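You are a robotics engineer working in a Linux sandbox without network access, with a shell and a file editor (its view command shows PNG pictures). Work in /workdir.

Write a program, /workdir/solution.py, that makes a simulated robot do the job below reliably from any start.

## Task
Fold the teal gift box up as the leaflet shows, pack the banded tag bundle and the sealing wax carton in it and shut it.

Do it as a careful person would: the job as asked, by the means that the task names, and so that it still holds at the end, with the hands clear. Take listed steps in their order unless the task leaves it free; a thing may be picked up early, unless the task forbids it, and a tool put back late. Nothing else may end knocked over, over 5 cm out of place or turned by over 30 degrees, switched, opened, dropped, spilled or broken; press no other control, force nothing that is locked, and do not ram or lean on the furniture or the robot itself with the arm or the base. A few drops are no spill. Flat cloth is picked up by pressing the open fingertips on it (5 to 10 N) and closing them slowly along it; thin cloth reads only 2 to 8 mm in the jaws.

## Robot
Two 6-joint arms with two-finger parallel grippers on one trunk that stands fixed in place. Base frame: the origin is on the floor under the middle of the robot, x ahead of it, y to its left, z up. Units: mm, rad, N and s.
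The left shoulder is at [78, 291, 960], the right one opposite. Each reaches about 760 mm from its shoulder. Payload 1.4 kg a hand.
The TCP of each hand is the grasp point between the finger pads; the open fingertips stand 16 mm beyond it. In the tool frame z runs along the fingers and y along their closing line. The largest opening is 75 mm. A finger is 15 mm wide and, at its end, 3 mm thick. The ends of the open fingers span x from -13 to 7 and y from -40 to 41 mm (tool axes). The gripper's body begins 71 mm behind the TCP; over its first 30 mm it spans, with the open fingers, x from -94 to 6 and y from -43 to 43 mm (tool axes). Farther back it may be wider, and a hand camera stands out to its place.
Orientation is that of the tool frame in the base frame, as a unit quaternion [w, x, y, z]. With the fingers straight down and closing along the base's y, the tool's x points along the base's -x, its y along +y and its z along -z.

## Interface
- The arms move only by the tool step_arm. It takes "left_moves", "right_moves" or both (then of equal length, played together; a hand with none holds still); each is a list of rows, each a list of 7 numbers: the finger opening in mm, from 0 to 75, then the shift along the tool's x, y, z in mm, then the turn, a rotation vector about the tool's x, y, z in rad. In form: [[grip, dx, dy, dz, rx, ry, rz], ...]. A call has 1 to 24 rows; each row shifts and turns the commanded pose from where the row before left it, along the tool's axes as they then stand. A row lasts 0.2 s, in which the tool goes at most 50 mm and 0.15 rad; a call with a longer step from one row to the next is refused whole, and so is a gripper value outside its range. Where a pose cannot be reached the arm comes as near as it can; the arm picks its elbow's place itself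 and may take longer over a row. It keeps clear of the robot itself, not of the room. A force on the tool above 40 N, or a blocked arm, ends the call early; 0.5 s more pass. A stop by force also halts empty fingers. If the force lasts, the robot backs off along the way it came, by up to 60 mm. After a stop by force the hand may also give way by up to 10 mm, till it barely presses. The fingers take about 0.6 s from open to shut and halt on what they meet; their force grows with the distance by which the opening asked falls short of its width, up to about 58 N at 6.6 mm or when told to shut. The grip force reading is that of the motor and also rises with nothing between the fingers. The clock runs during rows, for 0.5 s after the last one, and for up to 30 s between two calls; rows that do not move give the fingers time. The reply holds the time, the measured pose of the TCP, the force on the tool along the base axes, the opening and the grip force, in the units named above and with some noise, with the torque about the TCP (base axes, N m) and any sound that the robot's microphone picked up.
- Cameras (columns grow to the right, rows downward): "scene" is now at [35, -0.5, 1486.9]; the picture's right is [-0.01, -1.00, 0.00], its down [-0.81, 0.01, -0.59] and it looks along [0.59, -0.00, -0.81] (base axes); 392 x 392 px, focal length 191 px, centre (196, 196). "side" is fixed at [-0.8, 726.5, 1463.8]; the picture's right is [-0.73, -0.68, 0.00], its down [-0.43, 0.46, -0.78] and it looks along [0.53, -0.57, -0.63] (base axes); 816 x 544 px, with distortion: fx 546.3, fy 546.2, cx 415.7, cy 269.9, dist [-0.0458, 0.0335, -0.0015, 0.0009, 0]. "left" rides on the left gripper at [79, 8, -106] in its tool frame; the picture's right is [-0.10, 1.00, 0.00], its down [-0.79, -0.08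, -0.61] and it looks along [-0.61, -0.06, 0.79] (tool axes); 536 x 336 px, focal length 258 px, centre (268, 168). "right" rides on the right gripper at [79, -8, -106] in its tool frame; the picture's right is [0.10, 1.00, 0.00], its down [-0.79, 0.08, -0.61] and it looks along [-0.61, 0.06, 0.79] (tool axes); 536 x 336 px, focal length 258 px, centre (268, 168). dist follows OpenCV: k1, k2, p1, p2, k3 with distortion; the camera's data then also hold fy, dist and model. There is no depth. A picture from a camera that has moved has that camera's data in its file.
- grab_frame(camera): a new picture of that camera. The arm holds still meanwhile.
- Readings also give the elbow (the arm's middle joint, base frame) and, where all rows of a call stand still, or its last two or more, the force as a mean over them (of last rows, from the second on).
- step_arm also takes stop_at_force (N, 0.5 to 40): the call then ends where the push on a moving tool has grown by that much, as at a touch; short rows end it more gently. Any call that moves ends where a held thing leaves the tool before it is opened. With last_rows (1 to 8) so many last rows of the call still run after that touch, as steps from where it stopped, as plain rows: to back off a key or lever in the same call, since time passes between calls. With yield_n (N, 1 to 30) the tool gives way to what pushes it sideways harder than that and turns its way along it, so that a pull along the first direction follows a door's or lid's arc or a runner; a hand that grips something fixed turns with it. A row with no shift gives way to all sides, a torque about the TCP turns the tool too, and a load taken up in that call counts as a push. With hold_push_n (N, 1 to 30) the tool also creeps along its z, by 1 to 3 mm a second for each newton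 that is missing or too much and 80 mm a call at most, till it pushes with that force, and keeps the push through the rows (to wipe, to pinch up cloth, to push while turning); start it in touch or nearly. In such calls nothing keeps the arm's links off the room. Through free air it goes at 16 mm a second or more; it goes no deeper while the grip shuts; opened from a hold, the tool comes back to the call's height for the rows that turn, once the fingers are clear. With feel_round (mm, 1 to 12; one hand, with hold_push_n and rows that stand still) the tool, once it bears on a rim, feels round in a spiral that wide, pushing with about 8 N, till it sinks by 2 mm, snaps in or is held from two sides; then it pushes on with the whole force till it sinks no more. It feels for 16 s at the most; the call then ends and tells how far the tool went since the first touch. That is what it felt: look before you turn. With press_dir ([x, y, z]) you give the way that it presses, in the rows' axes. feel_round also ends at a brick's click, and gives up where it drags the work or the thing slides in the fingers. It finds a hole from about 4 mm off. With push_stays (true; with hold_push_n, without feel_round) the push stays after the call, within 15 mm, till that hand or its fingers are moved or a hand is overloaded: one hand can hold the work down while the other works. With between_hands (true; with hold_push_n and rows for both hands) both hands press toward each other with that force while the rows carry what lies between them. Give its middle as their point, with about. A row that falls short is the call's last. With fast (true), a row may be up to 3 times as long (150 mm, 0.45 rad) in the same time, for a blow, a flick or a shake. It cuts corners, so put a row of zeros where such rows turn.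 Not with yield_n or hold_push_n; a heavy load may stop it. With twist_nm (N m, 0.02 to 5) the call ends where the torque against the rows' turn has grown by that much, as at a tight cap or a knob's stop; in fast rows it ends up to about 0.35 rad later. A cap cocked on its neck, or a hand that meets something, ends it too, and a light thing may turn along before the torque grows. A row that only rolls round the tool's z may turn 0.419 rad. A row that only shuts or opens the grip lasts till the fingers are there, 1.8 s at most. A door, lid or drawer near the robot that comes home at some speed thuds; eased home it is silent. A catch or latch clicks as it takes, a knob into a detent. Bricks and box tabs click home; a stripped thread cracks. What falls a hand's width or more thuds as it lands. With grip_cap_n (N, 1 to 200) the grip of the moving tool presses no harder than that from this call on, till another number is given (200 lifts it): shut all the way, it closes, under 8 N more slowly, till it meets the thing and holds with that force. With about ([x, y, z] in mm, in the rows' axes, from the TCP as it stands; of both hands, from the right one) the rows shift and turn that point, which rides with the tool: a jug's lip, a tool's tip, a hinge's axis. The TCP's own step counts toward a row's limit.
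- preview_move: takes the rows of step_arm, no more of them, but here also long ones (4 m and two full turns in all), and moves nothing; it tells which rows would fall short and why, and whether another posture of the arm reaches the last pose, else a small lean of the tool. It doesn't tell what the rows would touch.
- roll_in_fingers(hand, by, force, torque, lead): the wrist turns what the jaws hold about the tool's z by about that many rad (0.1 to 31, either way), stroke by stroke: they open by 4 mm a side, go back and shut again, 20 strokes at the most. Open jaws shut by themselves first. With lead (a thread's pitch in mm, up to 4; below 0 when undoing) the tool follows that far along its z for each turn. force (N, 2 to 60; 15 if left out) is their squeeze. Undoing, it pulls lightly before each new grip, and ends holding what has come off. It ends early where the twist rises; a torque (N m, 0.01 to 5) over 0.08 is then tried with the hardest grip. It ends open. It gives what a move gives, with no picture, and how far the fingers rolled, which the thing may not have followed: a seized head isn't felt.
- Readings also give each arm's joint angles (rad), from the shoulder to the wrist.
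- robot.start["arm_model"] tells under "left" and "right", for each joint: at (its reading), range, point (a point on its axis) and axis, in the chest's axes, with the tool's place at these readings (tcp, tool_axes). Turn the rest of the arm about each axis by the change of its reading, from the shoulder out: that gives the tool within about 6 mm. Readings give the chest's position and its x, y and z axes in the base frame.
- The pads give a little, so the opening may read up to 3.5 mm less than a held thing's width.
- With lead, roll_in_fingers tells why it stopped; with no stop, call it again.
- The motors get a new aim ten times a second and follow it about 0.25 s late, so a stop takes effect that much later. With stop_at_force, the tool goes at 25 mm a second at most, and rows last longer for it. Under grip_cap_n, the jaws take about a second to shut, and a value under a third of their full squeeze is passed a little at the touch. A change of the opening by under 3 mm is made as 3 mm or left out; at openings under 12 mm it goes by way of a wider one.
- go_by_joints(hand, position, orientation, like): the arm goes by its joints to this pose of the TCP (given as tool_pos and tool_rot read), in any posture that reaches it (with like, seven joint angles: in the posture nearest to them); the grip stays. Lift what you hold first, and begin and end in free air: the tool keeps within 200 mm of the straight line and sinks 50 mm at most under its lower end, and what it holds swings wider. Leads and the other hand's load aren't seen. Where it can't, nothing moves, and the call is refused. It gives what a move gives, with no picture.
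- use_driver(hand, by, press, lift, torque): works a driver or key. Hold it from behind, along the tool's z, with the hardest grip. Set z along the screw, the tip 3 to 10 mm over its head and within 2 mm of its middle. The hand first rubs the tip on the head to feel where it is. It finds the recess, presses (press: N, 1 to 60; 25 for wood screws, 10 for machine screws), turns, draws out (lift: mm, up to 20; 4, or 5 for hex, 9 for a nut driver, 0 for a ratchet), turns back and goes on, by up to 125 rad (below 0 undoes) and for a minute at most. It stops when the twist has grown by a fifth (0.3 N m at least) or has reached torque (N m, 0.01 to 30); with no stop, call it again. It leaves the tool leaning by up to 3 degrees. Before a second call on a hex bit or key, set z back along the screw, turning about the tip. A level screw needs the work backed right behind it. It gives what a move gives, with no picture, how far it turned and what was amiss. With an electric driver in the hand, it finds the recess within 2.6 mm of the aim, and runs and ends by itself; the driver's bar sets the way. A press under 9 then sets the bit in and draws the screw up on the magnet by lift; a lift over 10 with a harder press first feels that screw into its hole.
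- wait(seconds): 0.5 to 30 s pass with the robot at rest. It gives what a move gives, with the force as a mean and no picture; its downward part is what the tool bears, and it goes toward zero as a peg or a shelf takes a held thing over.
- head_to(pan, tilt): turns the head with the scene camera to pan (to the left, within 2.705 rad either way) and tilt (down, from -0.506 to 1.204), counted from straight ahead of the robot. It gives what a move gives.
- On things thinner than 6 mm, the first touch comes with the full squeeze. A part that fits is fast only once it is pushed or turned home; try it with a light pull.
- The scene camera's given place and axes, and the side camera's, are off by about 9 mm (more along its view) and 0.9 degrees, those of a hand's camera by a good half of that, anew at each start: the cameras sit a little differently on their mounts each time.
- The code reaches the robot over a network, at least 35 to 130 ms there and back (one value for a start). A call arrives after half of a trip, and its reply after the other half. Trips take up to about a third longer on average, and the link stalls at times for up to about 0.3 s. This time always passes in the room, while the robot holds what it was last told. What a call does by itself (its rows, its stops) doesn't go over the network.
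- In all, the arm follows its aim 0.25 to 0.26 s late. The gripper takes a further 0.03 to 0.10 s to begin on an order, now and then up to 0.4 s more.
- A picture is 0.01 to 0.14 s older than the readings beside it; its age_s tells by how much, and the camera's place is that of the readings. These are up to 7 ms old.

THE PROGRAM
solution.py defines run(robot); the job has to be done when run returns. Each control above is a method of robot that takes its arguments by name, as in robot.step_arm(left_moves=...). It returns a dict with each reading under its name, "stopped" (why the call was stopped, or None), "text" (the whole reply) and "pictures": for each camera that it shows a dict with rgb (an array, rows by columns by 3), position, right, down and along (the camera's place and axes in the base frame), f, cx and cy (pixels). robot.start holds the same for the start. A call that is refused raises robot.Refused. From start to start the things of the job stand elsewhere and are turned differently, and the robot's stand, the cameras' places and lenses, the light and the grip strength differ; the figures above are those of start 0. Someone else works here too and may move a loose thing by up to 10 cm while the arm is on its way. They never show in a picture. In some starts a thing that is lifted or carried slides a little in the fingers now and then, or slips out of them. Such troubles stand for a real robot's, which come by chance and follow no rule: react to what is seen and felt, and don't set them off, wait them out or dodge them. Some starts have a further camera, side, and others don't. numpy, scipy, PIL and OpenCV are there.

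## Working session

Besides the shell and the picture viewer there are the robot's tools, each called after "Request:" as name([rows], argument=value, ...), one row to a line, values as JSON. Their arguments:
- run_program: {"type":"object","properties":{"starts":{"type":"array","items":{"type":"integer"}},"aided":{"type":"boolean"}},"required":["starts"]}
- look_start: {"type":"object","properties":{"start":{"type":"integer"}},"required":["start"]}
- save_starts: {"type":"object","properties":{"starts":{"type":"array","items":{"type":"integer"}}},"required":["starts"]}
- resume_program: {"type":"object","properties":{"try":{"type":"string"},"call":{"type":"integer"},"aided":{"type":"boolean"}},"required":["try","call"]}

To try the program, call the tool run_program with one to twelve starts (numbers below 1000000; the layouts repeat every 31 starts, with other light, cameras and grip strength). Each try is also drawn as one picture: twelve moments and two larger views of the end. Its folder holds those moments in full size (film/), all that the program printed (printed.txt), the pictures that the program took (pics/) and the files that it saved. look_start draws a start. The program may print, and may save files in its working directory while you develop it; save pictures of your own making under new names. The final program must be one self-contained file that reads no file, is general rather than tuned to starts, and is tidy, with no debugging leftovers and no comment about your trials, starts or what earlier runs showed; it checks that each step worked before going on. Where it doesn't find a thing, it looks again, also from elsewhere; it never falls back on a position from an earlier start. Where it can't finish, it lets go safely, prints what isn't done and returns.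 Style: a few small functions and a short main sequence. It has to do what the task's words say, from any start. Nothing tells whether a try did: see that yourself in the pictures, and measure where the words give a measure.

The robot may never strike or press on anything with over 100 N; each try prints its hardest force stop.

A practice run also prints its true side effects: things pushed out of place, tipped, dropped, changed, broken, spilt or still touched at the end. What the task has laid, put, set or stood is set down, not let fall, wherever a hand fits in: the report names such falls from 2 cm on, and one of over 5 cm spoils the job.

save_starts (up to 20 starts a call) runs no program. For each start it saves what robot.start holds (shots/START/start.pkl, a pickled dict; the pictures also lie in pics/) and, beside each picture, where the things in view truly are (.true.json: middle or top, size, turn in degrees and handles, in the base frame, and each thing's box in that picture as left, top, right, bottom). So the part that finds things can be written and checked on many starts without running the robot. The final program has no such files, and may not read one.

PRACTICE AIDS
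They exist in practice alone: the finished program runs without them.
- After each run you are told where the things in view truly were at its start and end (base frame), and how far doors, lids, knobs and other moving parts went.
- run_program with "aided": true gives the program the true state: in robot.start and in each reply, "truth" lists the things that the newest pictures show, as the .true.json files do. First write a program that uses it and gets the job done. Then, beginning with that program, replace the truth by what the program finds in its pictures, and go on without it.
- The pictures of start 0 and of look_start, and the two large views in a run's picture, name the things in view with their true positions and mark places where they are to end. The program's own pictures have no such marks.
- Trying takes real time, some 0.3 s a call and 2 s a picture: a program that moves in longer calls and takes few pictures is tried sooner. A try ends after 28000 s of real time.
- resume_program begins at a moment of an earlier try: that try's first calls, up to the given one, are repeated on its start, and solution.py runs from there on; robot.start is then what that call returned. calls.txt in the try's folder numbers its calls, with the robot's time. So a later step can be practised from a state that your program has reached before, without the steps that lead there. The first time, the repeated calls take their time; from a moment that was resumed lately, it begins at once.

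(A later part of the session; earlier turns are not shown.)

```bash
cd /workdir; cat src/h_front.py src/j_shut.py src/k_main.py
```

```text
# ---------------------------------------------------------------- the front wall

FRONT = ('front', 'top', 'inner')
LOCKED = {'near': 90, 'far': 90, 'near front ear': 90, 'far front ear': 90, 'front': 90, 'top': 86, 'inner': 94}

# Strokes of two open, leaning fingers, 0.6 s a line: the lower fingertip's place (inward from the front crease, and up),
# the hand's tilt, its opening, and its push inward and down.
RAISE = [(-88, -1, 54, 75, 0, 1), (-70, -1, 54, 75, .5, 1), (-52, -1, 54, 75, 1.5, 1), (-40, 6, 54, 75, 2, 0), (-28, 16, 52, 75, 2.5, -1),
         (-14, 24, 50, 75, 3.5, -1.5), (-1, 27, 48, 75, 5, -1)]
# The roll, in legs. The wall is let out a little while the hand bears down, so that the ears sink and don't slip away.
ROLL = [[(-18.6, 21, 48, 75, 0, 0), (-7.2, 24.2, 51, 75, 1.8, -1.6), (-.8, 25, 43, 75, 3.4, -2)],
        [(.6, 25, 36, 55, 5.3, -.4), (-.7, 21.4, 36, 46, 4, 2.8)],
        [(-10, 20, 41, 45, 1, 6.4), (-16, 20, 37, 41.5, 1.8, 8.3)],
        [(-14.3, 20, 28, 36, 2.7, 7.9), (-8.2, 19, 10.5, 34, 3.8, 6.2)],
        [(-3.4, 21, 3, 29, 5.5, 5.7), (1.3, 19.4, 2, 25, 5, 4.4), (-1.4, 14, 11.5, 0, 3.3, 4.2)],
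        [(-1.4, 19, 13, 0, 3, 4), (-1.4, 24.6, 2.5, 0, 3, 5), (-1.4, 19, -9, 0, 1.2, 4.8)]]


def front_move(rig, side, rolling=True):
    """The lower of two leaning fingers pushes the front wall up while a side wall is held upright.
    In the roll, the upper finger then turns the inner wall down over the ears."""
    def build(**option):
        at = across((0, -86.6), 90, **option)

        def stroke(*lines):
            return [at(x, z + HALF, tilt, width, -1, (inward, -down), grip=width * (width > 14))
                    for a, b in zip(lines, lines[1:]) for x, z, tilt, width, inward, down in np.linspace(a, b, 4)[1:]]
        above, ready = at(-86, 64, 52, 75, -1), (-39, 23, 48, 75, 0, 0)
        out = [at(-14, 24, 48, 75, -1, pace=20), at(-45, 26, 48, 75, -1), at(-76, 34, 52, 75, -1), above]
        if not rolling:
            swing = stroke((-92, 8, 54, 75, 0, 0), *RAISE)
            return dict(above=[above], near=[at(-96, 45, 54, 75, -1), at(-92, 8, 54, 75, -1, pace=20)], low=swing[:9],
                        swing=swing[9:] + still(swing[-1], 9), out=out)
        legs = {k: stroke(before[-1], *leg) for k, (before, leg) in enumerate(zip([[ready], *ROLL], ROLL))}
        return {'above': [above], 'near': [at(-78, 26, 50, 75, -1), at(*ready[:4], -1, pace=20)], **legs, 'out': out,
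                'free': [*still(at(3, 19, 0, 44), 2), at(3, 76, 0, 44)]}
    folds = {**dict.fromkeys(('above', 'near', 'low', 'out'), {'front': 45 if rolling else 15, 'top': 45, 'inner': 45}),
             **dict.fromkeys((0, 'swing'), {**LOCKED, 'top': 45, 'inner': 45}), **dict.fromkeys((1, 2, 3, 4, 5, 'free'), LOCKED)}
    return Move(rig, RIGHT, build, ('base', *FRONT), folds, pinch_move(rig, LEFT, 20, ((0, 20, 40), 0), (0,), [side]),
                along=((0, -12, 12), .001), pitch=(range(-40, 41, 10), .002), flip=FLIPS)


def click_move(rig, along=0):
    def build(flip, pitch, lean):
        aim = Aim((along, -83.3, 54 + 7.5 * abs(sin(pitch))), hand_axes(180 * flip, lean, 0, pitch), 36, push=(0, 0, -24), pace=8)
        return dict(above=[aim.eased(0, 0, 28)], press=landing(aim) + still(aim, 4),
                    harder=still(aim.but(push=(0, 0, -31)), 4), free=[aim.eased(), aim.eased(0, 0, 28)])
    return Move(rig, LEFT, build, CREASES, flip=FLIPS, pitch=PITCHES, lean=(range(-20, 21, 10), .004))


def see_front_open(rig, move):
    """Takes both hands off a front wall that has sprung back; the side that was held stays upright."""
    move.do('out', grip_cap_n=200) or move.do('out')
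    move.holder.let_go()
    held, other = (SIDES[move.holder.option['side'] * s] for s in (1, -1))
    expect_all(rig, {'near front ear': 79, 'far front ear': 79, held: 81}, 4)
    rig.belief.expect(other, 77, 6)
    rig.belief.expect('front', 49, 6)
    expect_bent(rig, 'top', 92, 8)
    sight(rig, RIGHT, 6, 3)


def raise_front(rig, side):
    """Stands the front wall up against the ears, so that its crease keeps it half up."""
    move = front_move(rig, side, False)
    move.begin()
    move.do('above', 'near', 'low', 'swing', brace=.7, grip_cap_n=200)
    see_front_open(rig, move)


def roll_over(rig, side):
    """Turns the inner wall down, steering the soft arm by where its lower fingertip has got to; tells whether the wall stays."""
    move, trim = front_move(rig, side), np.zeros(3)
    move.begin()
    move.do('above', 'near', grip_cap_n=32)
    for leg in range(len(ROLL)):
        end = move.aims[leg][-1]
        move.aims[leg] = [aim.shifted(*trim) for aim in move.aims[leg]]
        move.do(leg, brace=.7, grip_cap_n=32 if leg < len(ROLL) - 1 else 200)
        width = rig.arms[RIGHT].width
        off = rig.off_aim(RIGHT, end.but(point=(0, np.copysign(width / 2, end.point[1]), TIP))) * (0, 1, 1)
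        trim -= (0, .4, .55) * np.clip(off, -15, 15)
        if off[2] > 22 or leg == 4 and width > 31:
            break
    if not 6 < width < 14:
        move.aims['out'].insert(0, move.aims[leg][-1].eased().but(grip=min(width + 20, 75)))
        see_front_open(rig, move)
        return False
    move.let_go()
    move.holder.let_go()
    expect_all(rig, LOCKED, 4)
    sight(rig, RIGHT, 6, 3)
    return rig.belief.angles()['front'] > 78 and bent(rig, 'top') > 155


def click_home(rig):
    """Presses on the top of the front wall till both tabs have clicked into the base."""
    for attempt, along in enumerate((0, -45, 45)):
        if rig.heard.count('click') < 2:
            move = click_move(rig, along)
            move.begin()
            move.do('above', 'press', *['harder'] * (attempt > 0), 'free') or move.let_go()
            sight(rig, move.hand)
    return 'click' in rig.heard


def front_moves(rig):
    return [front_move(rig, side) for side in SIDES]


def lock_front(rig):
    """Each stroke tips the side that is not held outward, so the sides are held in turn."""
    rig.heard, side = '', 0
    for attempt in range(9):
        fold(rig, 'front', lambda: front_moves(rig))
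        make_room(rig, front_moves(rig), enough=.02 - .01 * attempt)
        side = -side or min(SIDES, key=lambda one: front_move(rig, one).fitness(rig.belief.place[None])[0])
        if not attempt or rig.belief.angles()['front'] < 37:
            raise_front(rig, side)
        elif roll_over(rig, side) and click_home(rig):
            expect_all(rig, LOCKED, 1)
            rig.belief.fixed = tuple(LOCKED)
            return
    raise Trouble("the inner wall does not lock")


# ---------------------------------------------------------------- the lid

def lid_frames(rig, back, lid, **others):
    return panel_frames({**rig.belief.angles(), 'back': back, 'lid': lid, **others})


def slope(rig):
    """How far the lid is from lying flat on the box."""
    return 180 - rig.belief.angles()['back'] - rig.belief.angles()['lid']


def lift_move(rig):
    """The jaws take the flap and swing the lid up, and with it the back wall, whose crease is the softer; a side wall is held down."""
    def build(pitch, flip):
        at, angles = across((0, 0), 90, 0, pitch, flip), rig.belief.angles()

        def on_flap(back, width, radius=14, grip=None):
            lid = angles['lid'] + max(back - angles['back'], 0) / 6
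            _, v, z = apply(lid_frames(rig, back, lid)['flap'], (0, 300.6 + radius, 0))
            return at(v, z, min(back + lid + angles['flap'] - 90, 25), width, pace=30, grip=grip)
        rest, swing = angles['back'], [on_flap(back, 3, grip=0) for back in (12, 26, 40, 56) if back > angles['back'] + 5]
        return dict(above=[on_flap(rest, 36, 75)], down=[on_flap(rest, 36)], grip=still(on_flap(rest, 3, grip=0), 5), swing=swing + still(swing[-1], 11),
                    free=[on_flap(40, 3, grip=0), on_flap(20, 3, grip=0), on_flap(20, 40), on_flap(20, 40), on_flap(20, 40, 75)])
    return Move(rig, LEFT, build, ('flap', 'lid'), {'swing': {'back': 56, 'lid': 9}, 'free': {'back': 20}},
                pinch_move(rig, RIGHT, 12, ((20, 0, -20, 40), .0002)), pitch=PITCHES, flip=FLIPS)


def lift_lid(rig):
    """Creases the back wall, so that the lid stands far enough off the table for a finger to get under it."""
    for _ in range(4):
        if 180 - slope(rig) > 8:
            return
        make_room(rig, [lift_move(rig)], lambda: lid_moves(rig), 0)
        move = lift_move(rig)
        move.begin()
        move.do('above', 'down', grip_cap_n=200)
        move.do('grip', grip_cap_n=25)
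        if rig.arms[LEFT].width < 8.5:
            move.do('swing', 'free', brace=.01) or move.let_go()
        else:
            rig.go({LEFT: move.aims['down'] * 2 + move.aims['above']})
        move.holder.let_go()
        rig.belief.expect('back', 17, 8)
        rig.belief.loosen(('lid', 'flap'), 4)
        sight(rig, LEFT, 5, 2.5)
    raise Trouble("the back wall's crease does not stay folded")


def on_lid(rig, axes, back, lid, reach, force=0, pace=15):
    """A shut fingertip on the lid's outer face, `reach` beyond its crease."""
    aim, _ = touching(lid_frames(rig, back, lid), 'lid', (0, 137.6 + reach), axes, drop=np.clip((65 - back - lid) * .6, 0, 22))
    return aim.but(push=force * vec(0, -sin(back + lid), cos(back + lid)), pace=pace)


def sweep_move(rig):
    """A finger slips under the lid and pushes it up till the back wall stands, then folds it over.
    Once the lid's crease has given, the finger has to push close to it, or the wings would catch on the ears."""
    def build(pitch, flip):
        def at(back, lid, reach, tilt, force, pace=15, down=0):
            aim = on_lid(rig, hand_axes(90 + 180 * flip, tilt, -90, pitch * (1 - 2 * flip)), back, lid, reach, force, pace)
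            return aim.but(push=aim.push - (0, 0, down))
        back, lid = max(rig.belief.angles()['back'], 8), rig.belief.angles()['lid']
        steps = [(28, 135, 0), (48, 110, .5), (68, 75, 1.5), (90, 46, 3)] if lid < 14 else [(48, 18, 2), (68, 16, 3), (90, 16, 4)]
        swing = [at(rise, lid + rise / 11, reach, 48, force, 20) for rise, reach, force in steps if rise > min(back + 5, 80)]
        first = at(back, lid, 140 if lid < 14 else 22, 48, 0, 25)
        fold = [at(90, 20, 44, 48, 6, 8, 3), at(90, 38, 42, 45, 4.5, 8, 1.5)] if lid < 14 else []
        return dict(above=[first.eased(0, 40, 25)], near=[first.eased(0, 25, 0), first], swing=swing + still(swing[-1], 5),
                    enter=fold + [at(90, 56, 40, 35, 4, 6)], hold=[at(88, 60, 40, 28, 0, 6).but(push=(0, -.5, -4.5))],
                    down=[at(88, lid, 40, 28, 0, 6).but(push=(0, -1, -force)) for lid, force in ((72, 6), (80, 7), (83, 8), (90, 8))],
                    out=[at(70, 50, 40, 40, 0), at(50, 45, 30, 48, 0), at(50, 45, 30, 48, 0).eased(0, 50, 40)])
    folds = {'swing': {'back': 90, 'lid': 10}, **dict.fromkeys(('enter', 'hold'), {'back': 90, 'lid': 56}), 'down': {'back': 90, 'lid': 90}}
    return Move(rig, LEFT, build, ('back', 'lid', 'flap'), folds, backstop(rig), pitch=(range(-45, 46, 15), .002), flip=FLIPS)


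def backstop(rig):
    """Two open fingertips stand against the front wall."""
    def build(flip, lean, toward):
        aim, _ = touching(panel_frames(rig.belief.angles()), 'front', (0, -117), hand_axes(180 * flip, lean, 90 + toward), 66)
        return dict(above=[aim.eased(0, -16, 50)], down=[aim.eased(0, -14, 0)], hold=[aim.shifted(0, -1, 0).but(pace=8)],
                    free=[aim.eased(0, -22, 4), aim.eased(0, -50, 70)])
    return Move(rig, RIGHT, build, FRONT, flip=FLIPS, lean=((45, 52), 0), toward=((0, -15, 15, -30, 30), .003))


def tuck_move(rig, start=None):
    """A shut fingertip bends the flap in and guides it down behind the front wall; then it presses the lid home."""
    def build(flip, pitch, toward):
        axes, rest, high = hand_axes(90 + 180 * flip, 52, 90 + toward, pitch), rig.belief.angles()['flap'], start or np.clip(slope(rig), 20, 45)

        def at(rise, flap):
            aim, back = touching(lid_frames(rig, 89, 91 - rise, flap=flap), 'flap', (0, 326.6), axes)
            hinge = vec(0, 86.6, 52.4) - aim.place
            return aim.but(push=hinge / norm(hinge) * 3 * max(flap - rest, 0) / 26, pace=8), back
        first, back = at(high, rest)
        down = [at(20, 105)[0], at(12, 101)[0]]
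        home = Aim((0, -50, 58), axes, 0, push=(0, 0, -8), pace=8)
        bend = [at(high - i, flap)[0] for i, flap in enumerate((85, 97, 106), 1)]
        return dict(above=[first.eased(*45 * back)], push=[first.eased(*10 * back), first, *bend[:-1]], bent=bend[-1:],
                    down=down + [down[1].eased(0, -10, 2)], over=[down[1].eased(0, -25, 40)], home=[home.eased(0, 0, 30), *landing(home), *still(home, 4)],
                    free=[home.eased(), home.eased(0, -60, 75)])
    folds = {stage: {'back': 89, 'lid': lid} for stage, lid in (('above', 58), ('push', 60), ('bent', 60), ('down', 80), ('over', 85), ('home', 90), ('free', 90))}
    return Move(rig, RIGHT, build, ('lid', 'flap'), folds, flip=FLIPS, pitch=((0, -15, 15), .002), toward=((0, -15, 15, -30, 30), .002))


def lid_moves(rig):
    return [sweep_move(rig), tuck_move(rig, 32)]


def lower_lid(rig, sweep):
    """Swings the lid over till it stands a little open under the left finger; tells whether it got there."""
    sweep.begin()
    done = all(sweep.do(*stages, brace=.7) and sweep.lag(stages[-1]) < 20 for stages in (('above', 'near', 'swing'), ('enter', 'hold')))
    if not done:
        sweep.do('out')
    sweep.holder.let_go()
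    rig.belief.expect('back', *(88, 4) if done else (45, 15))
    rig.belief.expect('lid', *(57, 10) if done else (20, 20))
    return done


def tuck_in(rig, sweep):
    tuck = tuck_move(rig)
    tuck.choose()
    tuck.come()
    for _ in range(5):
        tuck.rebuild()
        tuck.do('above')
        rig.belief.unsettle(4, 2)
        if not (rig.look(RIGHT) or rig.look('scene')) or 22 < slope(rig) < 40:
            break
        hold = sweep.aims['hold'][-1]
        sweep.aims['hold'] = still(hold.but(push=hold.push - (0, 0, np.clip(.09 * (slope(rig) - 31), -1.5, 1.5))), 3)
        sweep.do('hold')
        rig.belief.expect('lid', rig.belief.angles()['lid'] + .5 * (slope(rig) - 31), 8)
    tuck.rebuild()
    tuck.holder, sweep.landed = sweep, rig.off_aim(LEFT, sweep.aims['hold'][-1])
    tuck.do('above', 'push', brace=.5)
    more = tuck.insist('bent', 3, .5)
    down = [aim.but(push=aim.push + more * aim.push.any()) for aim in tuck.aims['down']]
    rig.go({LEFT: sweep.aims['down'][:3], RIGHT: down})
    sweep.aims['hold'] = sweep.aims['down'][3:]
    tuck.do('over', 'home', brace=.01)
    last = sweep.aims['hold'][-1]
    rig.go({LEFT: [last.eased(), last.eased(0, 50, 85)], RIGHT: tuck.aims['free']})


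def shut(rig):
    for _ in range(5):
        lift_lid(rig)
        make_room(rig, lid_moves(rig), enough=.02)
        sweep = sweep_move(rig)
        if lower_lid(rig, sweep):
            tuck_in(rig, sweep)
            rig.take(rig.robot.wait(seconds=2))
            expect_all(rig, {'near wing': 92, 'far wing': 92, 'flap': 90}, 4)
            rig.belief.expect('back', 85, 7)
            rig.belief.expect('lid', 78, 15)
        search(rig, rig.belief.place.copy(), (42, 42, 12))
        if slope(rig) < 8:
            return
        rig.belief.expect('flap', 68, 8)
        rig.look('scene')
    raise Trouble('the lid does not stay shut')


# ---------------------------------------------------------------- the job

# Where each hand hovers to learn its own errors from the flat blank: u, v, height, roll.
VIEWS = {RIGHT: [(-40, -130, 110, 0), (30, -120, 70, 55), (-80, -90, 65, -55)],
         LEFT: [(-20, 60, 110, 0), (0, 210, 80, -50), (0, -60, 70, 50), (50, 20, 65, -65)]}


def view_move(rig, hand, u, v, height, roll):
    heading = bearing(rig, hand, u, v)

    def build(lean, nearer):
        return dict(above=[Aim((u - nearer * cos(heading), v - nearer * sin(heading), height), hand_axes(heading + 90 + roll, lean, heading), 75)])
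    return Move(rig, hand, build, lean=(range(0, 46, 5), .001), nearer=((0, -40, 40, 80, 120), .0004))


def survey(rig):
    rig.table = Table(rig, search(rig, (450, 170, 5), (190, 210, 54)))
    for hand, views in VIEWS.items():
        for view in views:
            view_move(rig, hand, *view).begin()
        rig.park(hand)
    picture = rig.picture('scene')
    rig.table = Table(rig, picture if rig.look('scene', picture) else search(rig, rig.belief.place.copy(), (112, 112, 36)))


def fold_sides(rig):
    first, second = sorted(SIDES.values(), key=lambda name: -fold_move(rig, name).fitness(rig.belief.place[None])[0])
    fold(rig, first, lambda: [fold_move(rig, second)])
    fold(rig, second, lambda: [*front_moves(rig), fold_move(rig, 'top')])
    fold(rig, first)


def fold_front(rig):
    ears = [name for name in CREASES if name.endswith(' ear')]
    make_room(rig, [ear_move(rig, name) for name in ears], lambda: [*front_moves(rig), fold_move(rig, 'top')], .03)
    fold_ears(rig, ears, lambda: [*front_moves(rig), fold_move(rig, 'top')])
    fold(rig, 'top', lambda: front_moves(rig))
    lock_front(rig)


def fold_lid(rig):
    names = ['flap', 'far wing', 'near wing', 'far wing']
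    for i, name in enumerate(names):
        fold(rig, name, lambda: [fold_move(rig, later) for later in names[i + 1:3]])


def pack_box(rig):
    pack(rig, lambda: lid_moves(rig))


def shut_box(rig):
    fold_lid(rig)
    fold_ears(rig, ['far back ear', 'near back ear'])
    make_room(rig, [lift_move(rig), *lid_moves(rig)], enough=.05)
    shut(rig)


def withdraw(rig):
    """Eases off, opens the jaws and takes both hands away."""
    for hand in HANDS:
        T = rig.tool(hand)
        here = Aim(apply(T, FINGERTIPS), T[:3, :3], min(rig.arms[hand].width + 15, 75))
        rig.go({hand: [here, here]}, pose(), grip_cap_n=200)
        rig.rise(hand, 110)
    rig.park(*HANDS)


STEPS = [('find the blank', survey), ('fold up the sides', fold_sides), ('fold in the ears and lock the front wall', fold_front),
         ("fold up the lid's wings and flap", fold_lid), ('pack the tag bundle and the wax carton', pack_box), ('shut the box', shut_box)]


def run(robot):
    rig = Rig(robot)
    for done, (_, step) in enumerate(STEPS):
        try:
            step(rig)
        except Exception as trouble:
            print(f'Stopped: {trouble}. Not done:', '; '.join(name for name, _ in STEPS[done:]) + '.')
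            break
    else:
        print('The box is folded, packed and shut.')
    with suppress(Exception):
        withdraw(rig)
```

Request:
run_program(starts=[23,25,27,21,14,6,1,3,7,8,10,11], aided=true)

```text
start 23: the program ran to its end; ended at 924 s after 462 calls; force stops 2, the hardest at 40 N; side effects: none; picture: runs/052_start23/film.png
truly, at the start (base frame, mm): teal gift box middle [534.0, 102.0, 751.0], turned 20.0 degrees; banded tag bundle middle [604.0, -312.0, 764.0], turned 14.0 degrees; teal gift box inside top [534.0, 104.0, 753.0], turned 20.0 degrees; sealing wax carton middle [585.0, -214.0, 764.0], turned 7.0 degrees; teal gift box lid flap middle [424.0, 405.0, 751.0], turned to 0.0 degrees (shut 90.0, open 0.0); teal gift box left lid wing middle [355.0, 274.0, 751.0], turned to 0.0 degrees (shut 90.0, open 0.0); teal gift box lid middle [459.0, 308.0, 751.0], turned to 0.0 degrees (shut 90.0, open 0.0); teal gift box left back ear middle [384.0, 167.0, 751.0], turned to 0.0 degrees (shut 90.0, open 0.0); teal gift box right lid wing middle [561.0, 349.0, 751.0], turned to 0.0 degrees (shut 90.0, open 0.0); teal gift box back wall middle [496.0, 208.0, 751.0], turned to -0.0 degrees (shut 90.0, open 0.0); teal gift box right back ear middle [608.0, 248.0, 751.0], turned to 0.0 degrees (shut 90.0, open 0.0)
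truly, at the end (base frame, mm): teal gift box middle [518.0, 67.0, 752.0], turned 25.0 degrees; banded tag bundle middle [604.0, -312.0, 764.0], turned 14.0 degrees; teal gift box inside top [517.0, 68.0, 753.0], turned 25.0 degrees; sealing wax carton middle [585.0, -214.0, 764.0], turned 7.0 degrees; teal gift box lid flap middle [382.0, 359.0, 752.0], turned to 0.0 degrees (shut 90.0, open 0.0); teal gift box left lid wing middle [325.0, 223.0, 752.0], turned to 0.1 degrees (shut 90.0, open 0.0); teal gift box lid middle [426.0, 266.0, 752.0], turned to -0.0 degrees (shut 90.0, open 0.0); small order board middle [595.0, -263.0, 753.0], turned 11.0 degrees; teal gift box right lid wing middle [523.0, 315.0, 752.0], turned to 0.1 degrees (shut 90.0, open 0.0)
truly, parts that move: teal gift box lid flap turns from 90 (shut) to 0 (open) degrees: 0 at the start, 0 to 0 on the way, 0 at the end; teal gift box left lid wing turns from 90 (shut) to 0 (open) degrees: 0 at the start, 0 to 0.1 on the way, 0.1 at the end; teal gift box lid turns from 90 (shut) to 0 (open) degrees: 0 at the start, -0.1 to 0.1 on the way, -0 at the end; teal gift box left back ear turns from 90 (shut) to 0 (open) degrees: 0 at the start, -11.8 to 159 on the way, 84.6 at the end; teal gift box right lid wing turns from 90 (shut) to 0 (open) degrees: 0 at the start, 0 to 0.1 on the way, 0.1 at the end; teal gift box back wall turns from 90 (shut) to 0 (open) degrees: -0 at the start, -0.4 to 0.2 on the way, 0 at the end; teal gift box right back ear turns from 90 (shut) to 0 (open) degrees: 0 at the start, -11.7 to 162.5 on the way, 77.4 at the end; teal gift box left front ear turns from 90 (shut) to 0 (open) degrees: -0 at the start, -11.8 to 133.5 on the way, 71.8 at the end
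TROUBLE the inner wall does not lock
real 4451 sim 924

start 25: the program ran to its end; ended at 903 s after 449 calls; force stops 2, the hardest at 40 N; side effects: none; picture: runs/052_start25/film.png
truly, at the start (base frame, mm): teal gift box middle [538.0, 129.0, 751.0], turned 25.0 degrees; banded tag bundle middle [557.0, -242.0, 764.0], turned -147.0 degrees; teal gift box inside top [538.0, 130.0, 753.0], turned 25.0 degrees; sealing wax carton middle [606.0, -329.0, 764.0], turned -154.0 degrees; teal gift box lid flap middle [404.0, 421.0, 751.0], turned to -0.0 degrees (shut 90.0, open 0.0); teal gift box left lid wing middle [346.0, 286.0, 751.0], turned to 0.0 degrees (shut 90.0, open 0.0); teal gift box lid middle [447.0, 328.0, 751.0], turned to 0.0 degrees (shut 90.0, open 0.0); teal gift box right lid wing middle [545.0, 377.0, 751.0], turned to 0.0 degrees (shut 90.0, open 0.0); teal gift box left back ear middle [383.0, 181.0, 751.0], turned to 0.0 degrees (shut 90.0, open 0.0); teal gift box back wall middle [492.0, 231.0, 751.0], turned to -0.0 degrees (shut 90.0, open 0.0); teal gift box right back ear middle [600.0, 280.0, 751.0], turned to 0.0 degrees (shut 90.0, open 0.0); teal gift box left side middle [430.0, 79.0, 751.0], turned to 0.0 degrees (shut 90.0, open 0.0)
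truly, at the end (base frame, mm): teal gift box middle [475.0, 97.0, 752.0], turned 20.0 degrees; banded tag bundle middle [557.0, -242.0, 764.0], turned -147.0 degrees; teal gift box inside top [474.0, 99.0, 753.0], turned 20.0 degrees; sealing wax carton middle [606.0, -329.0, 764.0], turned -154.0 degrees; teal gift box lid flap middle [364.0, 399.0, 752.0], turned to 0.0 degrees (shut 90.0, open 0.0); teal gift box left lid wing middle [295.0, 269.0, 752.0], turned to 0.0 degrees (shut 90.0, open 0.0); teal gift box lid middle [399.0, 303.0, 751.0], turned to 0.0 degrees (shut 90.0, open 0.0); teal gift box right lid wing middle [501.0, 344.0, 752.0], turned to 0.1 degrees (shut 90.0, open 0.0); small order board middle [582.0, -285.0, 753.0], turned -150.0 degrees; teal gift box back wall middle [436.0, 203.0, 751.0], turned to -0.0 degrees (shut 90.0, open 0.0); teal gift box left back ear middle [379.0, 152.0, 782.0], turned to 87.4 degrees (shut 90.0, open 0.0)
truly, parts that move: teal gift box lid flap turns from 90 (shut) to 0 (open) degrees: -0 at the start, -0 to -0 on the way, 0 at the end; teal gift box left lid wing turns from 90 (shut) to 0 (open) degrees: 0 at the start, 0 to 0 on the way, 0 at the end; teal gift box lid turns from 90 (shut) to 0 (open) degrees: 0 at the start, -0.2 to 0.2 on the way, 0 at the end; teal gift box right lid wing turns from 90 (shut) to 0 (open) degrees: 0 at the start, 0 to 0.1 on the way, 0.1 at the end; teal gift box left back ear turns from 90 (shut) to 0 (open) degrees: 0 at the start, -6.6 to 159.8 on the way, 87.4 at the end; teal gift box back wall turns from 90 (shut) to 0 (open) degrees: -0 at the start, -0.1 to 0.3 on the way, -0 at the end; teal gift box right back ear turns from 90 (shut) to 0 (open) degrees: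 0 at the start, -8.6 to 162.4 on the way, 87 at the end; teal gift box left side turns from 90 (shut) to 0 (open) degrees: 0 at the start, 0 to 137.8 on the way, 78.1 at the end
TROUBLE the inner wall does not lock
real 4390 sim 903

start 27: the program ran to its end; ended at 859 s after 427 calls; force stops 0; side effects: none; picture: runs/052_start27/film.png
truly, at the start (base frame, mm): teal gift box middle [520.0, 132.0, 751.0], turned 34.0 degrees; banded tag bundle middle [654.0, -155.0, 764.0], turned 100.0 degrees; teal gift box inside top [519.0, 133.0, 753.0], turned 34.0 degrees; sealing wax carton middle [554.0, -168.0, 764.0], turned 93.0 degrees; teal gift box lid flap middle [340.0, 399.0, 751.0], turned to 0.0 degrees (shut 90.0, open 0.0); teal gift box lid middle [398.0, 314.0, 751.0], turned to -0.0 degrees (shut 90.0, open 0.0); teal gift box left lid wing middle [305.0, 255.0, 751.0], turned to 0.0 degrees (shut 90.0, open 0.0); teal gift box right lid wing middle [487.0, 378.0, 751.0], turned to 0.0 degrees (shut 90.0, open 0.0); teal gift box back wall middle [458.0, 225.0, 751.0], turned to -0.0 degrees (shut 90.0, open 0.0); teal gift box left back ear middle [359.0, 158.0, 751.0], turned to 0.0 degrees (shut 90.0, open 0.0); teal gift box right back ear middle [557.0, 292.0, 751.0], turned to 0.0 degrees (shut 90.0, open 0.0)
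truly, at the end (base frame, mm): teal gift box middle [467.0, 86.0, 752.0], turned 4.0 degrees; banded tag bundle middle [654.0, -155.0, 764.0], turned 100.0 degrees; teal gift box inside top [467.0, 88.0, 753.0], turned 4.0 degrees; sealing wax carton middle [539.0, -92.0, 763.0], turned 91.0 degrees; teal gift box lid flap middle [446.0, 408.0, 752.0], turned to 0.0 degrees (shut 90.0, open 0.0); teal gift box left lid wing middle [344.0, 301.0, 752.0], turned to 0.2 degrees (shut 90.0, open 0.0); teal gift box lid middle [453.0, 305.0, 751.0], turned to 0.0 degrees (shut 90.0, open 0.0); teal gift box left back ear middle [393.0, 167.0, 781.0], turned to 86.3 degrees (shut 90.0, open 0.0); teal gift box right lid wing middle [562.0, 316.0, 752.0], turned to 0.4 degrees (shut 90.0, open 0.0); teal gift box back wall middle [460.0, 198.0, 752.0], turned to -0.0 degrees (shut 90.0, open 0.0)
truly, parts that move: teal gift box lid flap turns from 90 (shut) to 0 (open) degrees: 0 at the start, 0 to 0 on the way, 0 at the end; teal gift box lid turns from 90 (shut) to 0 (open) degrees: -0 at the start, -0.1 to 0.2 on the way, 0 at the end; teal gift box left lid wing turns from 90 (shut) to 0 (open) degrees: 0 at the start, 0 to 0.2 on the way, 0.2 at the end; teal gift box right lid wing turns from 90 (shut) to 0 (open) degrees: 0 at the start, 0 to 0.4 on the way, 0.4 at the end; teal gift box back wall turns from 90 (shut) to 0 (open) degrees: -0 at the start, -0.3 to 0.5 on the way, -0 at the end; teal gift box left back ear turns from 90 (shut) to 0 (open) degrees: 0 at the start, -12.1 to 157.5 on the way, 86.3 at the end; teal gift box right back ear turns from 90 (shut) to 0 (open) degrees: 0 at the start, -10.7 to 158.9 on the way, 71 at the end; teal gift box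 left front ear turns from 90 (shut) to 0 (open) degrees: -0 at the start, -12.2 to 130.1 on the way, 80.3 at the end
TROUBLE the inner wall does not lock
real 4276 sim 859

start 21: the program ran to its end; ended at 804 s after 381 calls; force stops 1, the hardest at 40 N; side effects: none; picture: runs/052_start21/film.png
truly, at the start (base frame, mm): teal gift box middle [504.0, 113.0, 751.0], turned 2.0 degrees; banded tag bundle middle [595.0, -272.0, 764.0], turned 107.0 degrees; teal gift box inside top [504.0, 115.0, 753.0], turned 2.0 degrees; sealing wax carton middle [498.0, -297.0, 764.0], turned 100.0 degrees; teal gift box left lid wing middle [386.0, 331.0, 751.0], turned to 0.0 degrees (shut 90.0, open 0.0); teal gift box lid flap middle [492.0, 434.0, 751.0], turned to -0.0 degrees (shut 90.0, open 0.0); teal gift box lid middle [496.0, 332.0, 751.0], turned to 0.0 degrees (shut 90.0, open 0.0); teal gift box left back ear middle [380.0, 220.0, 751.0], turned to 0.0 degrees (shut 90.0, open 0.0); teal gift box back wall middle [500.0, 225.0, 751.0], turned to 0.0 degrees (shut 90.0, open 0.0); teal gift box right lid wing middle [605.0, 340.0, 751.0], turned to 0.0 degrees (shut 90.0, open 0.0); teal gift box left side middle [385.0, 108.0, 751.0], turned to 0.0 degrees (shut 90.0, open 0.0); small order board middle [546.0, -285.0, 753.0], turned 104.0 degrees
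truly, at the end (base frame, mm): teal gift box middle [408.0, 111.0, 752.0], turned -20.0 degrees; banded tag bundle middle [595.0, -272.0, 764.0], turned 107.0 degrees; teal gift box inside top [409.0, 112.0, 753.0], turned -20.0 degrees; sealing wax carton middle [498.0, -297.0, 764.0], turned 100.0 degrees; teal gift box left lid wing middle [381.0, 357.0, 752.0], turned to 0.1 degrees (shut 90.0, open 0.0); teal gift box lid flap middle [518.0, 413.0, 752.0], turned to 0.1 degrees (shut 90.0, open 0.0); small order board middle [546.0, -285.0, 753.0], turned 104.0 degrees; teal gift box left back ear middle [372.0, 216.0, 781.0], turned to 82.0 degrees (shut 90.0, open 0.0); teal gift box lid middle [483.0, 317.0, 751.0], turned to 0.1 degrees (shut 90.0, open 0.0); teal gift box back wall middle [446.0, 216.0, 752.0], turned to -0.1 degrees (shut 90.0, open 0.0); teal gift box left side middle [316.0, 144.0, 777.0], turned to 81.6 degrees (shut 90.0, open 0.0)
truly, parts that move: teal gift box left lid wing turns from 90 (shut) to 0 (open) degrees: 0 at the start, 0 to 0.1 on the way, 0.1 at the end; teal gift box lid flap turns from 90 (shut) to 0 (open) degrees: -0 at the start, -0 to 0.1 on the way, 0.1 at the end; teal gift box lid turns from 90 (shut) to 0 (open) degrees: 0 at the start, -0.1 to 0.1 on the way, 0.1 at the end; teal gift box left back ear turns from 90 (shut) to 0 (open) degrees: 0 at the start, -11.1 to 150.2 on the way, 82 at the end; teal gift box back wall turns from 90 (shut) to 0 (open) degrees: 0 at the start, -0.1 to 0.8 on the way, -0.1 at the end; teal gift box right lid wing turns from 90 (shut) to 0 (open) degrees: 0 at the start, 0 to 0.3 on the way, 0.3 at the end; teal gift box left side turns from 90 (shut) to 0 (open) degrees: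 0 at the start, 0 to 139.7 on the way, 81.6 at the end; teal gift box left front ear turns from 90 (shut) to 0 (open) degrees: -0 at the start, -11.1 to 133.4 on the way, 72.3 at the end
TROUBLE the inner wall does not lock
real 3963 sim 804

start 14: the program ran to its end; ended at 800 s after 404 calls; force stops 5, the hardest at 43 N; side effects: none; picture: runs/052_start14/film.png
truly, at the start (base frame, mm): teal gift box middle [499.0, 108.0, 751.0], turned 5.0 degrees; banded tag bundle middle [751.0, -150.0, 764.0], turned 80.0 degrees; teal gift box inside top [499.0, 109.0, 753.0], turned 5.0 degrees; sealing wax carton middle [653.0, -127.0, 764.0], turned 73.0 degrees; teal gift box left side middle [380.0, 98.0, 751.0], turned to 0.0 degrees (shut 90.0, open 0.0); teal gift box left back ear middle [371.0, 210.0, 751.0], turned to 0.0 degrees (shut 90.0, open 0.0); teal gift box left front ear middle [389.0, -14.0, 751.0], turned to -0.0 degrees (shut 90.0, open 0.0); teal gift box left lid wing middle [373.0, 321.0, 751.0], turned to 0.0 degrees (shut 90.0, open 0.0); teal gift box back wall middle [490.0, 220.0, 751.0], turned to -0.0 degrees (shut 90.0, open 0.0); teal gift box inner wall middle [513.0, -61.0, 751.0], turned to -0.0 degrees (shut 90.0, open 0.0); teal gift box wall top middle [511.0, -33.0, 751.0], turned to -0.0 degrees (shut 90.0, open 0.0); teal gift box front wall middle [508.0, -4.0, 751.0], turned to -0.0 degrees (shut 90.0, open 0.0); teal gift box lid middle [482.0, 326.0, 751.0], turned to 0.0 degrees (shut 90.0, open 0.0); teal gift box right side middle [619.0, 117.0, 751.0], turned to 0.0 degrees (shut 90.0, open 0.0); teal gift box right back ear middle [610.0, 229.0, 751.0], turned to 0.0 degrees (shut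 90.0, open 0.0); teal gift box right front ear middle [627.0, 5.0, 751.0], turned to -0.0 degrees (shut 90.0, open 0.0)
truly, at the end (base frame, mm): teal gift box middle [444.0, 121.0, 752.0], turned -6.0 degrees; banded tag bundle middle [751.0, -150.0, 764.0], turned 80.0 degrees; teal gift box inside top [444.0, 122.0, 753.0], turned -6.0 degrees; sealing wax carton middle [653.0, -127.0, 764.0], turned 73.0 degrees; teal gift box left lid wing middle [357.0, 353.0, 752.0], turned to 0.6 degrees (shut 90.0, open 0.0); teal gift box lid flap middle [476.0, 441.0, 752.0], turned to 0.0 degrees (shut 90.0, open 0.0); teal gift box lid middle [466.0, 339.0, 751.0], turned to 0.1 degrees (shut 90.0, open 0.0); teal gift box left back ear middle [382.0, 212.0, 781.0], turned to 86.3 degrees (shut 90.0, open 0.0); teal gift box back wall middle [455.0, 232.0, 752.0], turned to -0.2 degrees (shut 90.0, open 0.0); teal gift box right lid wing middle [575.0, 331.0, 752.0], turned to 0.3 degrees (shut 90.0, open 0.0); teal gift box left side middle [346.0, 131.0, 777.0], turned to 80.4 degrees (shut 90.0, open 0.0); teal gift box right back ear middle [521.0, 199.0, 781.0], turned to 85.6 degrees (shut 90.0, open 0.0)
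truly, parts that move: teal gift box left side turns from 90 (shut) to 0 (open) degrees: 0 at the start, 0 to 138.8 on the way, 80.4 at the end; teal gift box left back ear turns from 90 (shut) to 0 (open) degrees: 0 at the start, -8.6 to 160.5 on the way, 86.3 at the end; teal gift box left front ear turns from 90 (shut) to 0 (open) degrees: -0 at the start, -8.7 to 131.6 on the way, 73.6 at the end; teal gift box left lid wing turns from 90 (shut) to 0 (open) degrees: 0 at the start, 0 to 0.6 on the way, 0.6 at the end; teal gift box back wall turns from 90 (shut) to 0 (open) degrees: -0 at the start, -0.2 to 1.1 on the way, -0.2 at the end; teal gift box inner wall turns from 90 (shut) to 0 (open) degrees: -0 at the start, -0 to 84.1 on the way, 45.5 at the end; teal gift box wall top turns from 90 (shut) to 0 (open) degrees: -0 at the start, -0 to 89 on the way, 48.2 at the end; teal gift box front wall turns from 90 (shut) to 0 (open) degrees: -0 at the start, -0 to 45.9 on the way, 14.2 at the end
TROUBLE the inner wall does not lock
real 3974 sim 800

start 6: the program ran to its end; ended at 1003 s after 502 calls; force stops 3, the hardest at 48 N; side effects: none; picture: runs/052_start6/film.png
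truly, at the start (base frame, mm): teal gift box middle [330.0, 215.0, 751.0], turned -9.0 degrees; banded tag bundle middle [405.0, -114.0, 764.0], turned 149.0 degrees; teal gift box inside top [330.0, 217.0, 753.0], turned -9.0 degrees; sealing wax carton middle [348.0, -197.0, 764.0], turned 142.0 degrees; teal gift box back wall middle [347.0, 326.0, 751.0], turned to -0.0 degrees (shut 90.0, open 0.0); teal gift box left side middle [211.0, 234.0, 751.0], turned to -0.0 degrees (shut 90.0, open 0.0); teal gift box left back ear middle [229.0, 344.0, 751.0], turned to 0.0 degrees (shut 90.0, open 0.0); teal gift box front wall middle [312.0, 104.0, 751.0], turned to -0.0 degrees (shut 90.0, open 0.0); teal gift box right side middle [448.0, 197.0, 751.0], turned to 0.0 degrees (shut 90.0, open 0.0); teal gift box right back ear middle [465.0, 307.0, 751.0], turned to 0.0 degrees (shut 90.0, open 0.0); teal gift box left front ear middle [194.0, 123.0, 751.0], turned to -0.0 degrees (shut 90.0, open 0.0); teal gift box wall top middle [307.0, 76.0, 751.0], turned to -0.0 degrees (shut 90.0, open 0.0); teal gift box lid middle [364.0, 432.0, 751.0], turned to 0.0 degrees (shut 90.0, open 0.0); teal gift box inner wall middle [303.0, 48.0, 751.0], turned to -0.0 degrees (shut 90.0, open 0.0); teal gift box right front ear middle [430.0, 86.0, 751.0], turned to -0.0 degrees (shut 90.0, open 0.0); teal gift box left lid wing middle [256.0, 452.0, 751.0], turned to 0.0 degrees (shut 90.0, open 0.0)
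truly, at the end (base frame, mm): teal gift box middle [403.0, 153.0, 752.0], turned -11.0 degrees; banded tag bundle middle [436.0, -56.0, 762.0], turned 144.0 degrees; teal gift box inside top [403.0, 154.0, 753.0], turned -11.0 degrees; sealing wax carton middle [348.0, -197.0, 764.0], turned 142.0 degrees; teal gift box left lid wing middle [338.0, 392.0, 752.0], turned to 1.2 degrees (shut 90.0, open 0.0); teal gift box lid flap middle [464.0, 469.0, 752.0], turned to 0.2 degrees (shut 90.0, open 0.0); teal gift box lid middle [445.0, 368.0, 751.0], turned to 0.0 degrees (shut 90.0, open 0.0); teal gift box left back ear middle [351.0, 253.0, 781.0], turned to 79.5 degrees (shut 90.0, open 0.0); teal gift box back wall middle [424.0, 263.0, 752.0], turned to -0.0 degrees (shut 90.0, open 0.0); small order board middle [377.0, -156.0, 753.0], turned 146.0 degrees; teal gift box left side middle [307.0, 171.0, 777.0], turned to 82.1 degrees (shut 90.0, open 0.0); teal gift box right lid wing middle [553.0, 350.0, 752.0], turned to 1.4 degrees (shut 90.0, open 0.0); teal gift box right back ear middle [489.0, 228.0, 781.0], turned to 76.2 degrees (shut 90.0, open 0.0)
truly, parts that move: teal gift box back wall turns from 90 (shut) to 0 (open) degrees: -0 at the start, -0.4 to 5.6 on the way, -0 at the end; teal gift box left side turns from 90 (shut) to 0 (open) degrees: -0 at the start, -0 to 136.2 on the way, 82.1 at the end; teal gift box left back ear turns from 90 (shut) to 0 (open) degrees: 0 at the start, -3.4 to 159.3 on the way, 79.5 at the end; teal gift box front wall turns from 90 (shut) to 0 (open) degrees: -0 at the start, -0.2 to 90.6 on the way, 52.1 at the end; teal gift box right side turns from 90 (shut) to 0 (open) degrees: 0 at the start, 0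 to 139.6 on the way, 82.1 at the end; teal gift box right back ear turns from 90 (shut) to 0 (open) degrees: 0 at the start, -11.3 to 158.6 on the way, 76.2 at the end; teal gift box left front ear turns from 90 (shut) to 0 (open) degrees: -0 at the start, -3.4 to 134.5 on the way, 81.3 at the end; teal gift box wall top turns from 90 (shut) to 0 (open) degrees: -0 at the start, -0 to 59.1 on the way, 29.1 at the end
TROUBLE the inner wall does not lock
real 4803 sim 1003

start 1: the program ran to its end; ended at 712 s after 351 calls; force stops 0; side effects: none; picture: runs/052_start1/film.png
truly, at the start (base frame, mm): teal gift box middle [469.0, 169.0, 751.0], turned -18.0 degrees; banded tag bundle middle [564.0, -96.0, 764.0], turned 139.0 degrees; teal gift box inside top [469.0, 171.0, 753.0], turned -18.0 degrees; sealing wax carton middle [494.0, -167.0, 764.0], turned 132.0 degrees; teal gift box left lid wing middle [434.0, 415.0, 751.0], turned to 0.0 degrees (shut 90.0, open 0.0); teal gift box left back ear middle [390.0, 313.0, 751.0], turned to 0.0 degrees (shut 90.0, open 0.0); teal gift box left side middle [355.0, 206.0, 751.0], turned to 0.0 degrees (shut 90.0, open 0.0); teal gift box lid middle [537.0, 378.0, 751.0], turned to 0.0 degrees (shut 90.0, open 0.0); teal gift box lid flap middle [569.0, 475.0, 751.0], turned to 0.0 degrees (shut 90.0, open 0.0); teal gift box back wall middle [504.0, 276.0, 751.0], turned to -0.0 degrees (shut 90.0, open 0.0)
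truly, at the end (base frame, mm): teal gift box middle [387.0, 146.0, 752.0], turned 3.0 degrees; banded tag bundle middle [564.0, -96.0, 764.0], turned 139.0 degrees; teal gift box inside top [387.0, 147.0, 753.0], turned 3.0 degrees; sealing wax carton middle [494.0, -167.0, 764.0], turned 132.0 degrees; teal gift box lid flap middle [370.0, 467.0, 752.0], turned to 0.0 degrees (shut 90.0, open 0.0); teal gift box left lid wing middle [266.0, 362.0, 752.0], turned to 0.1 degrees (shut 90.0, open 0.0); teal gift box lid middle [376.0, 365.0, 751.0], turned to 0.0 degrees (shut 90.0, open 0.0); teal gift box left back ear middle [314.0, 225.0, 781.0], turned to 88.9 degrees (shut 90.0, open 0.0); teal gift box right lid wing middle [485.0, 374.0, 752.0], turned to 0.4 degrees (shut 90.0, open 0.0); teal gift box back wall middle [381.0, 258.0, 751.0], turned to -0.0 degrees (shut 90.0, open 0.0); teal gift box right back ear middle [453.0, 234.0, 781.0], turned to 87.0 degrees (shut 90.0, open 0.0); teal gift box left side middle [290.0, 140.0, 777.0], turned to 82.1 degrees (shut 90.0, open 0.0)
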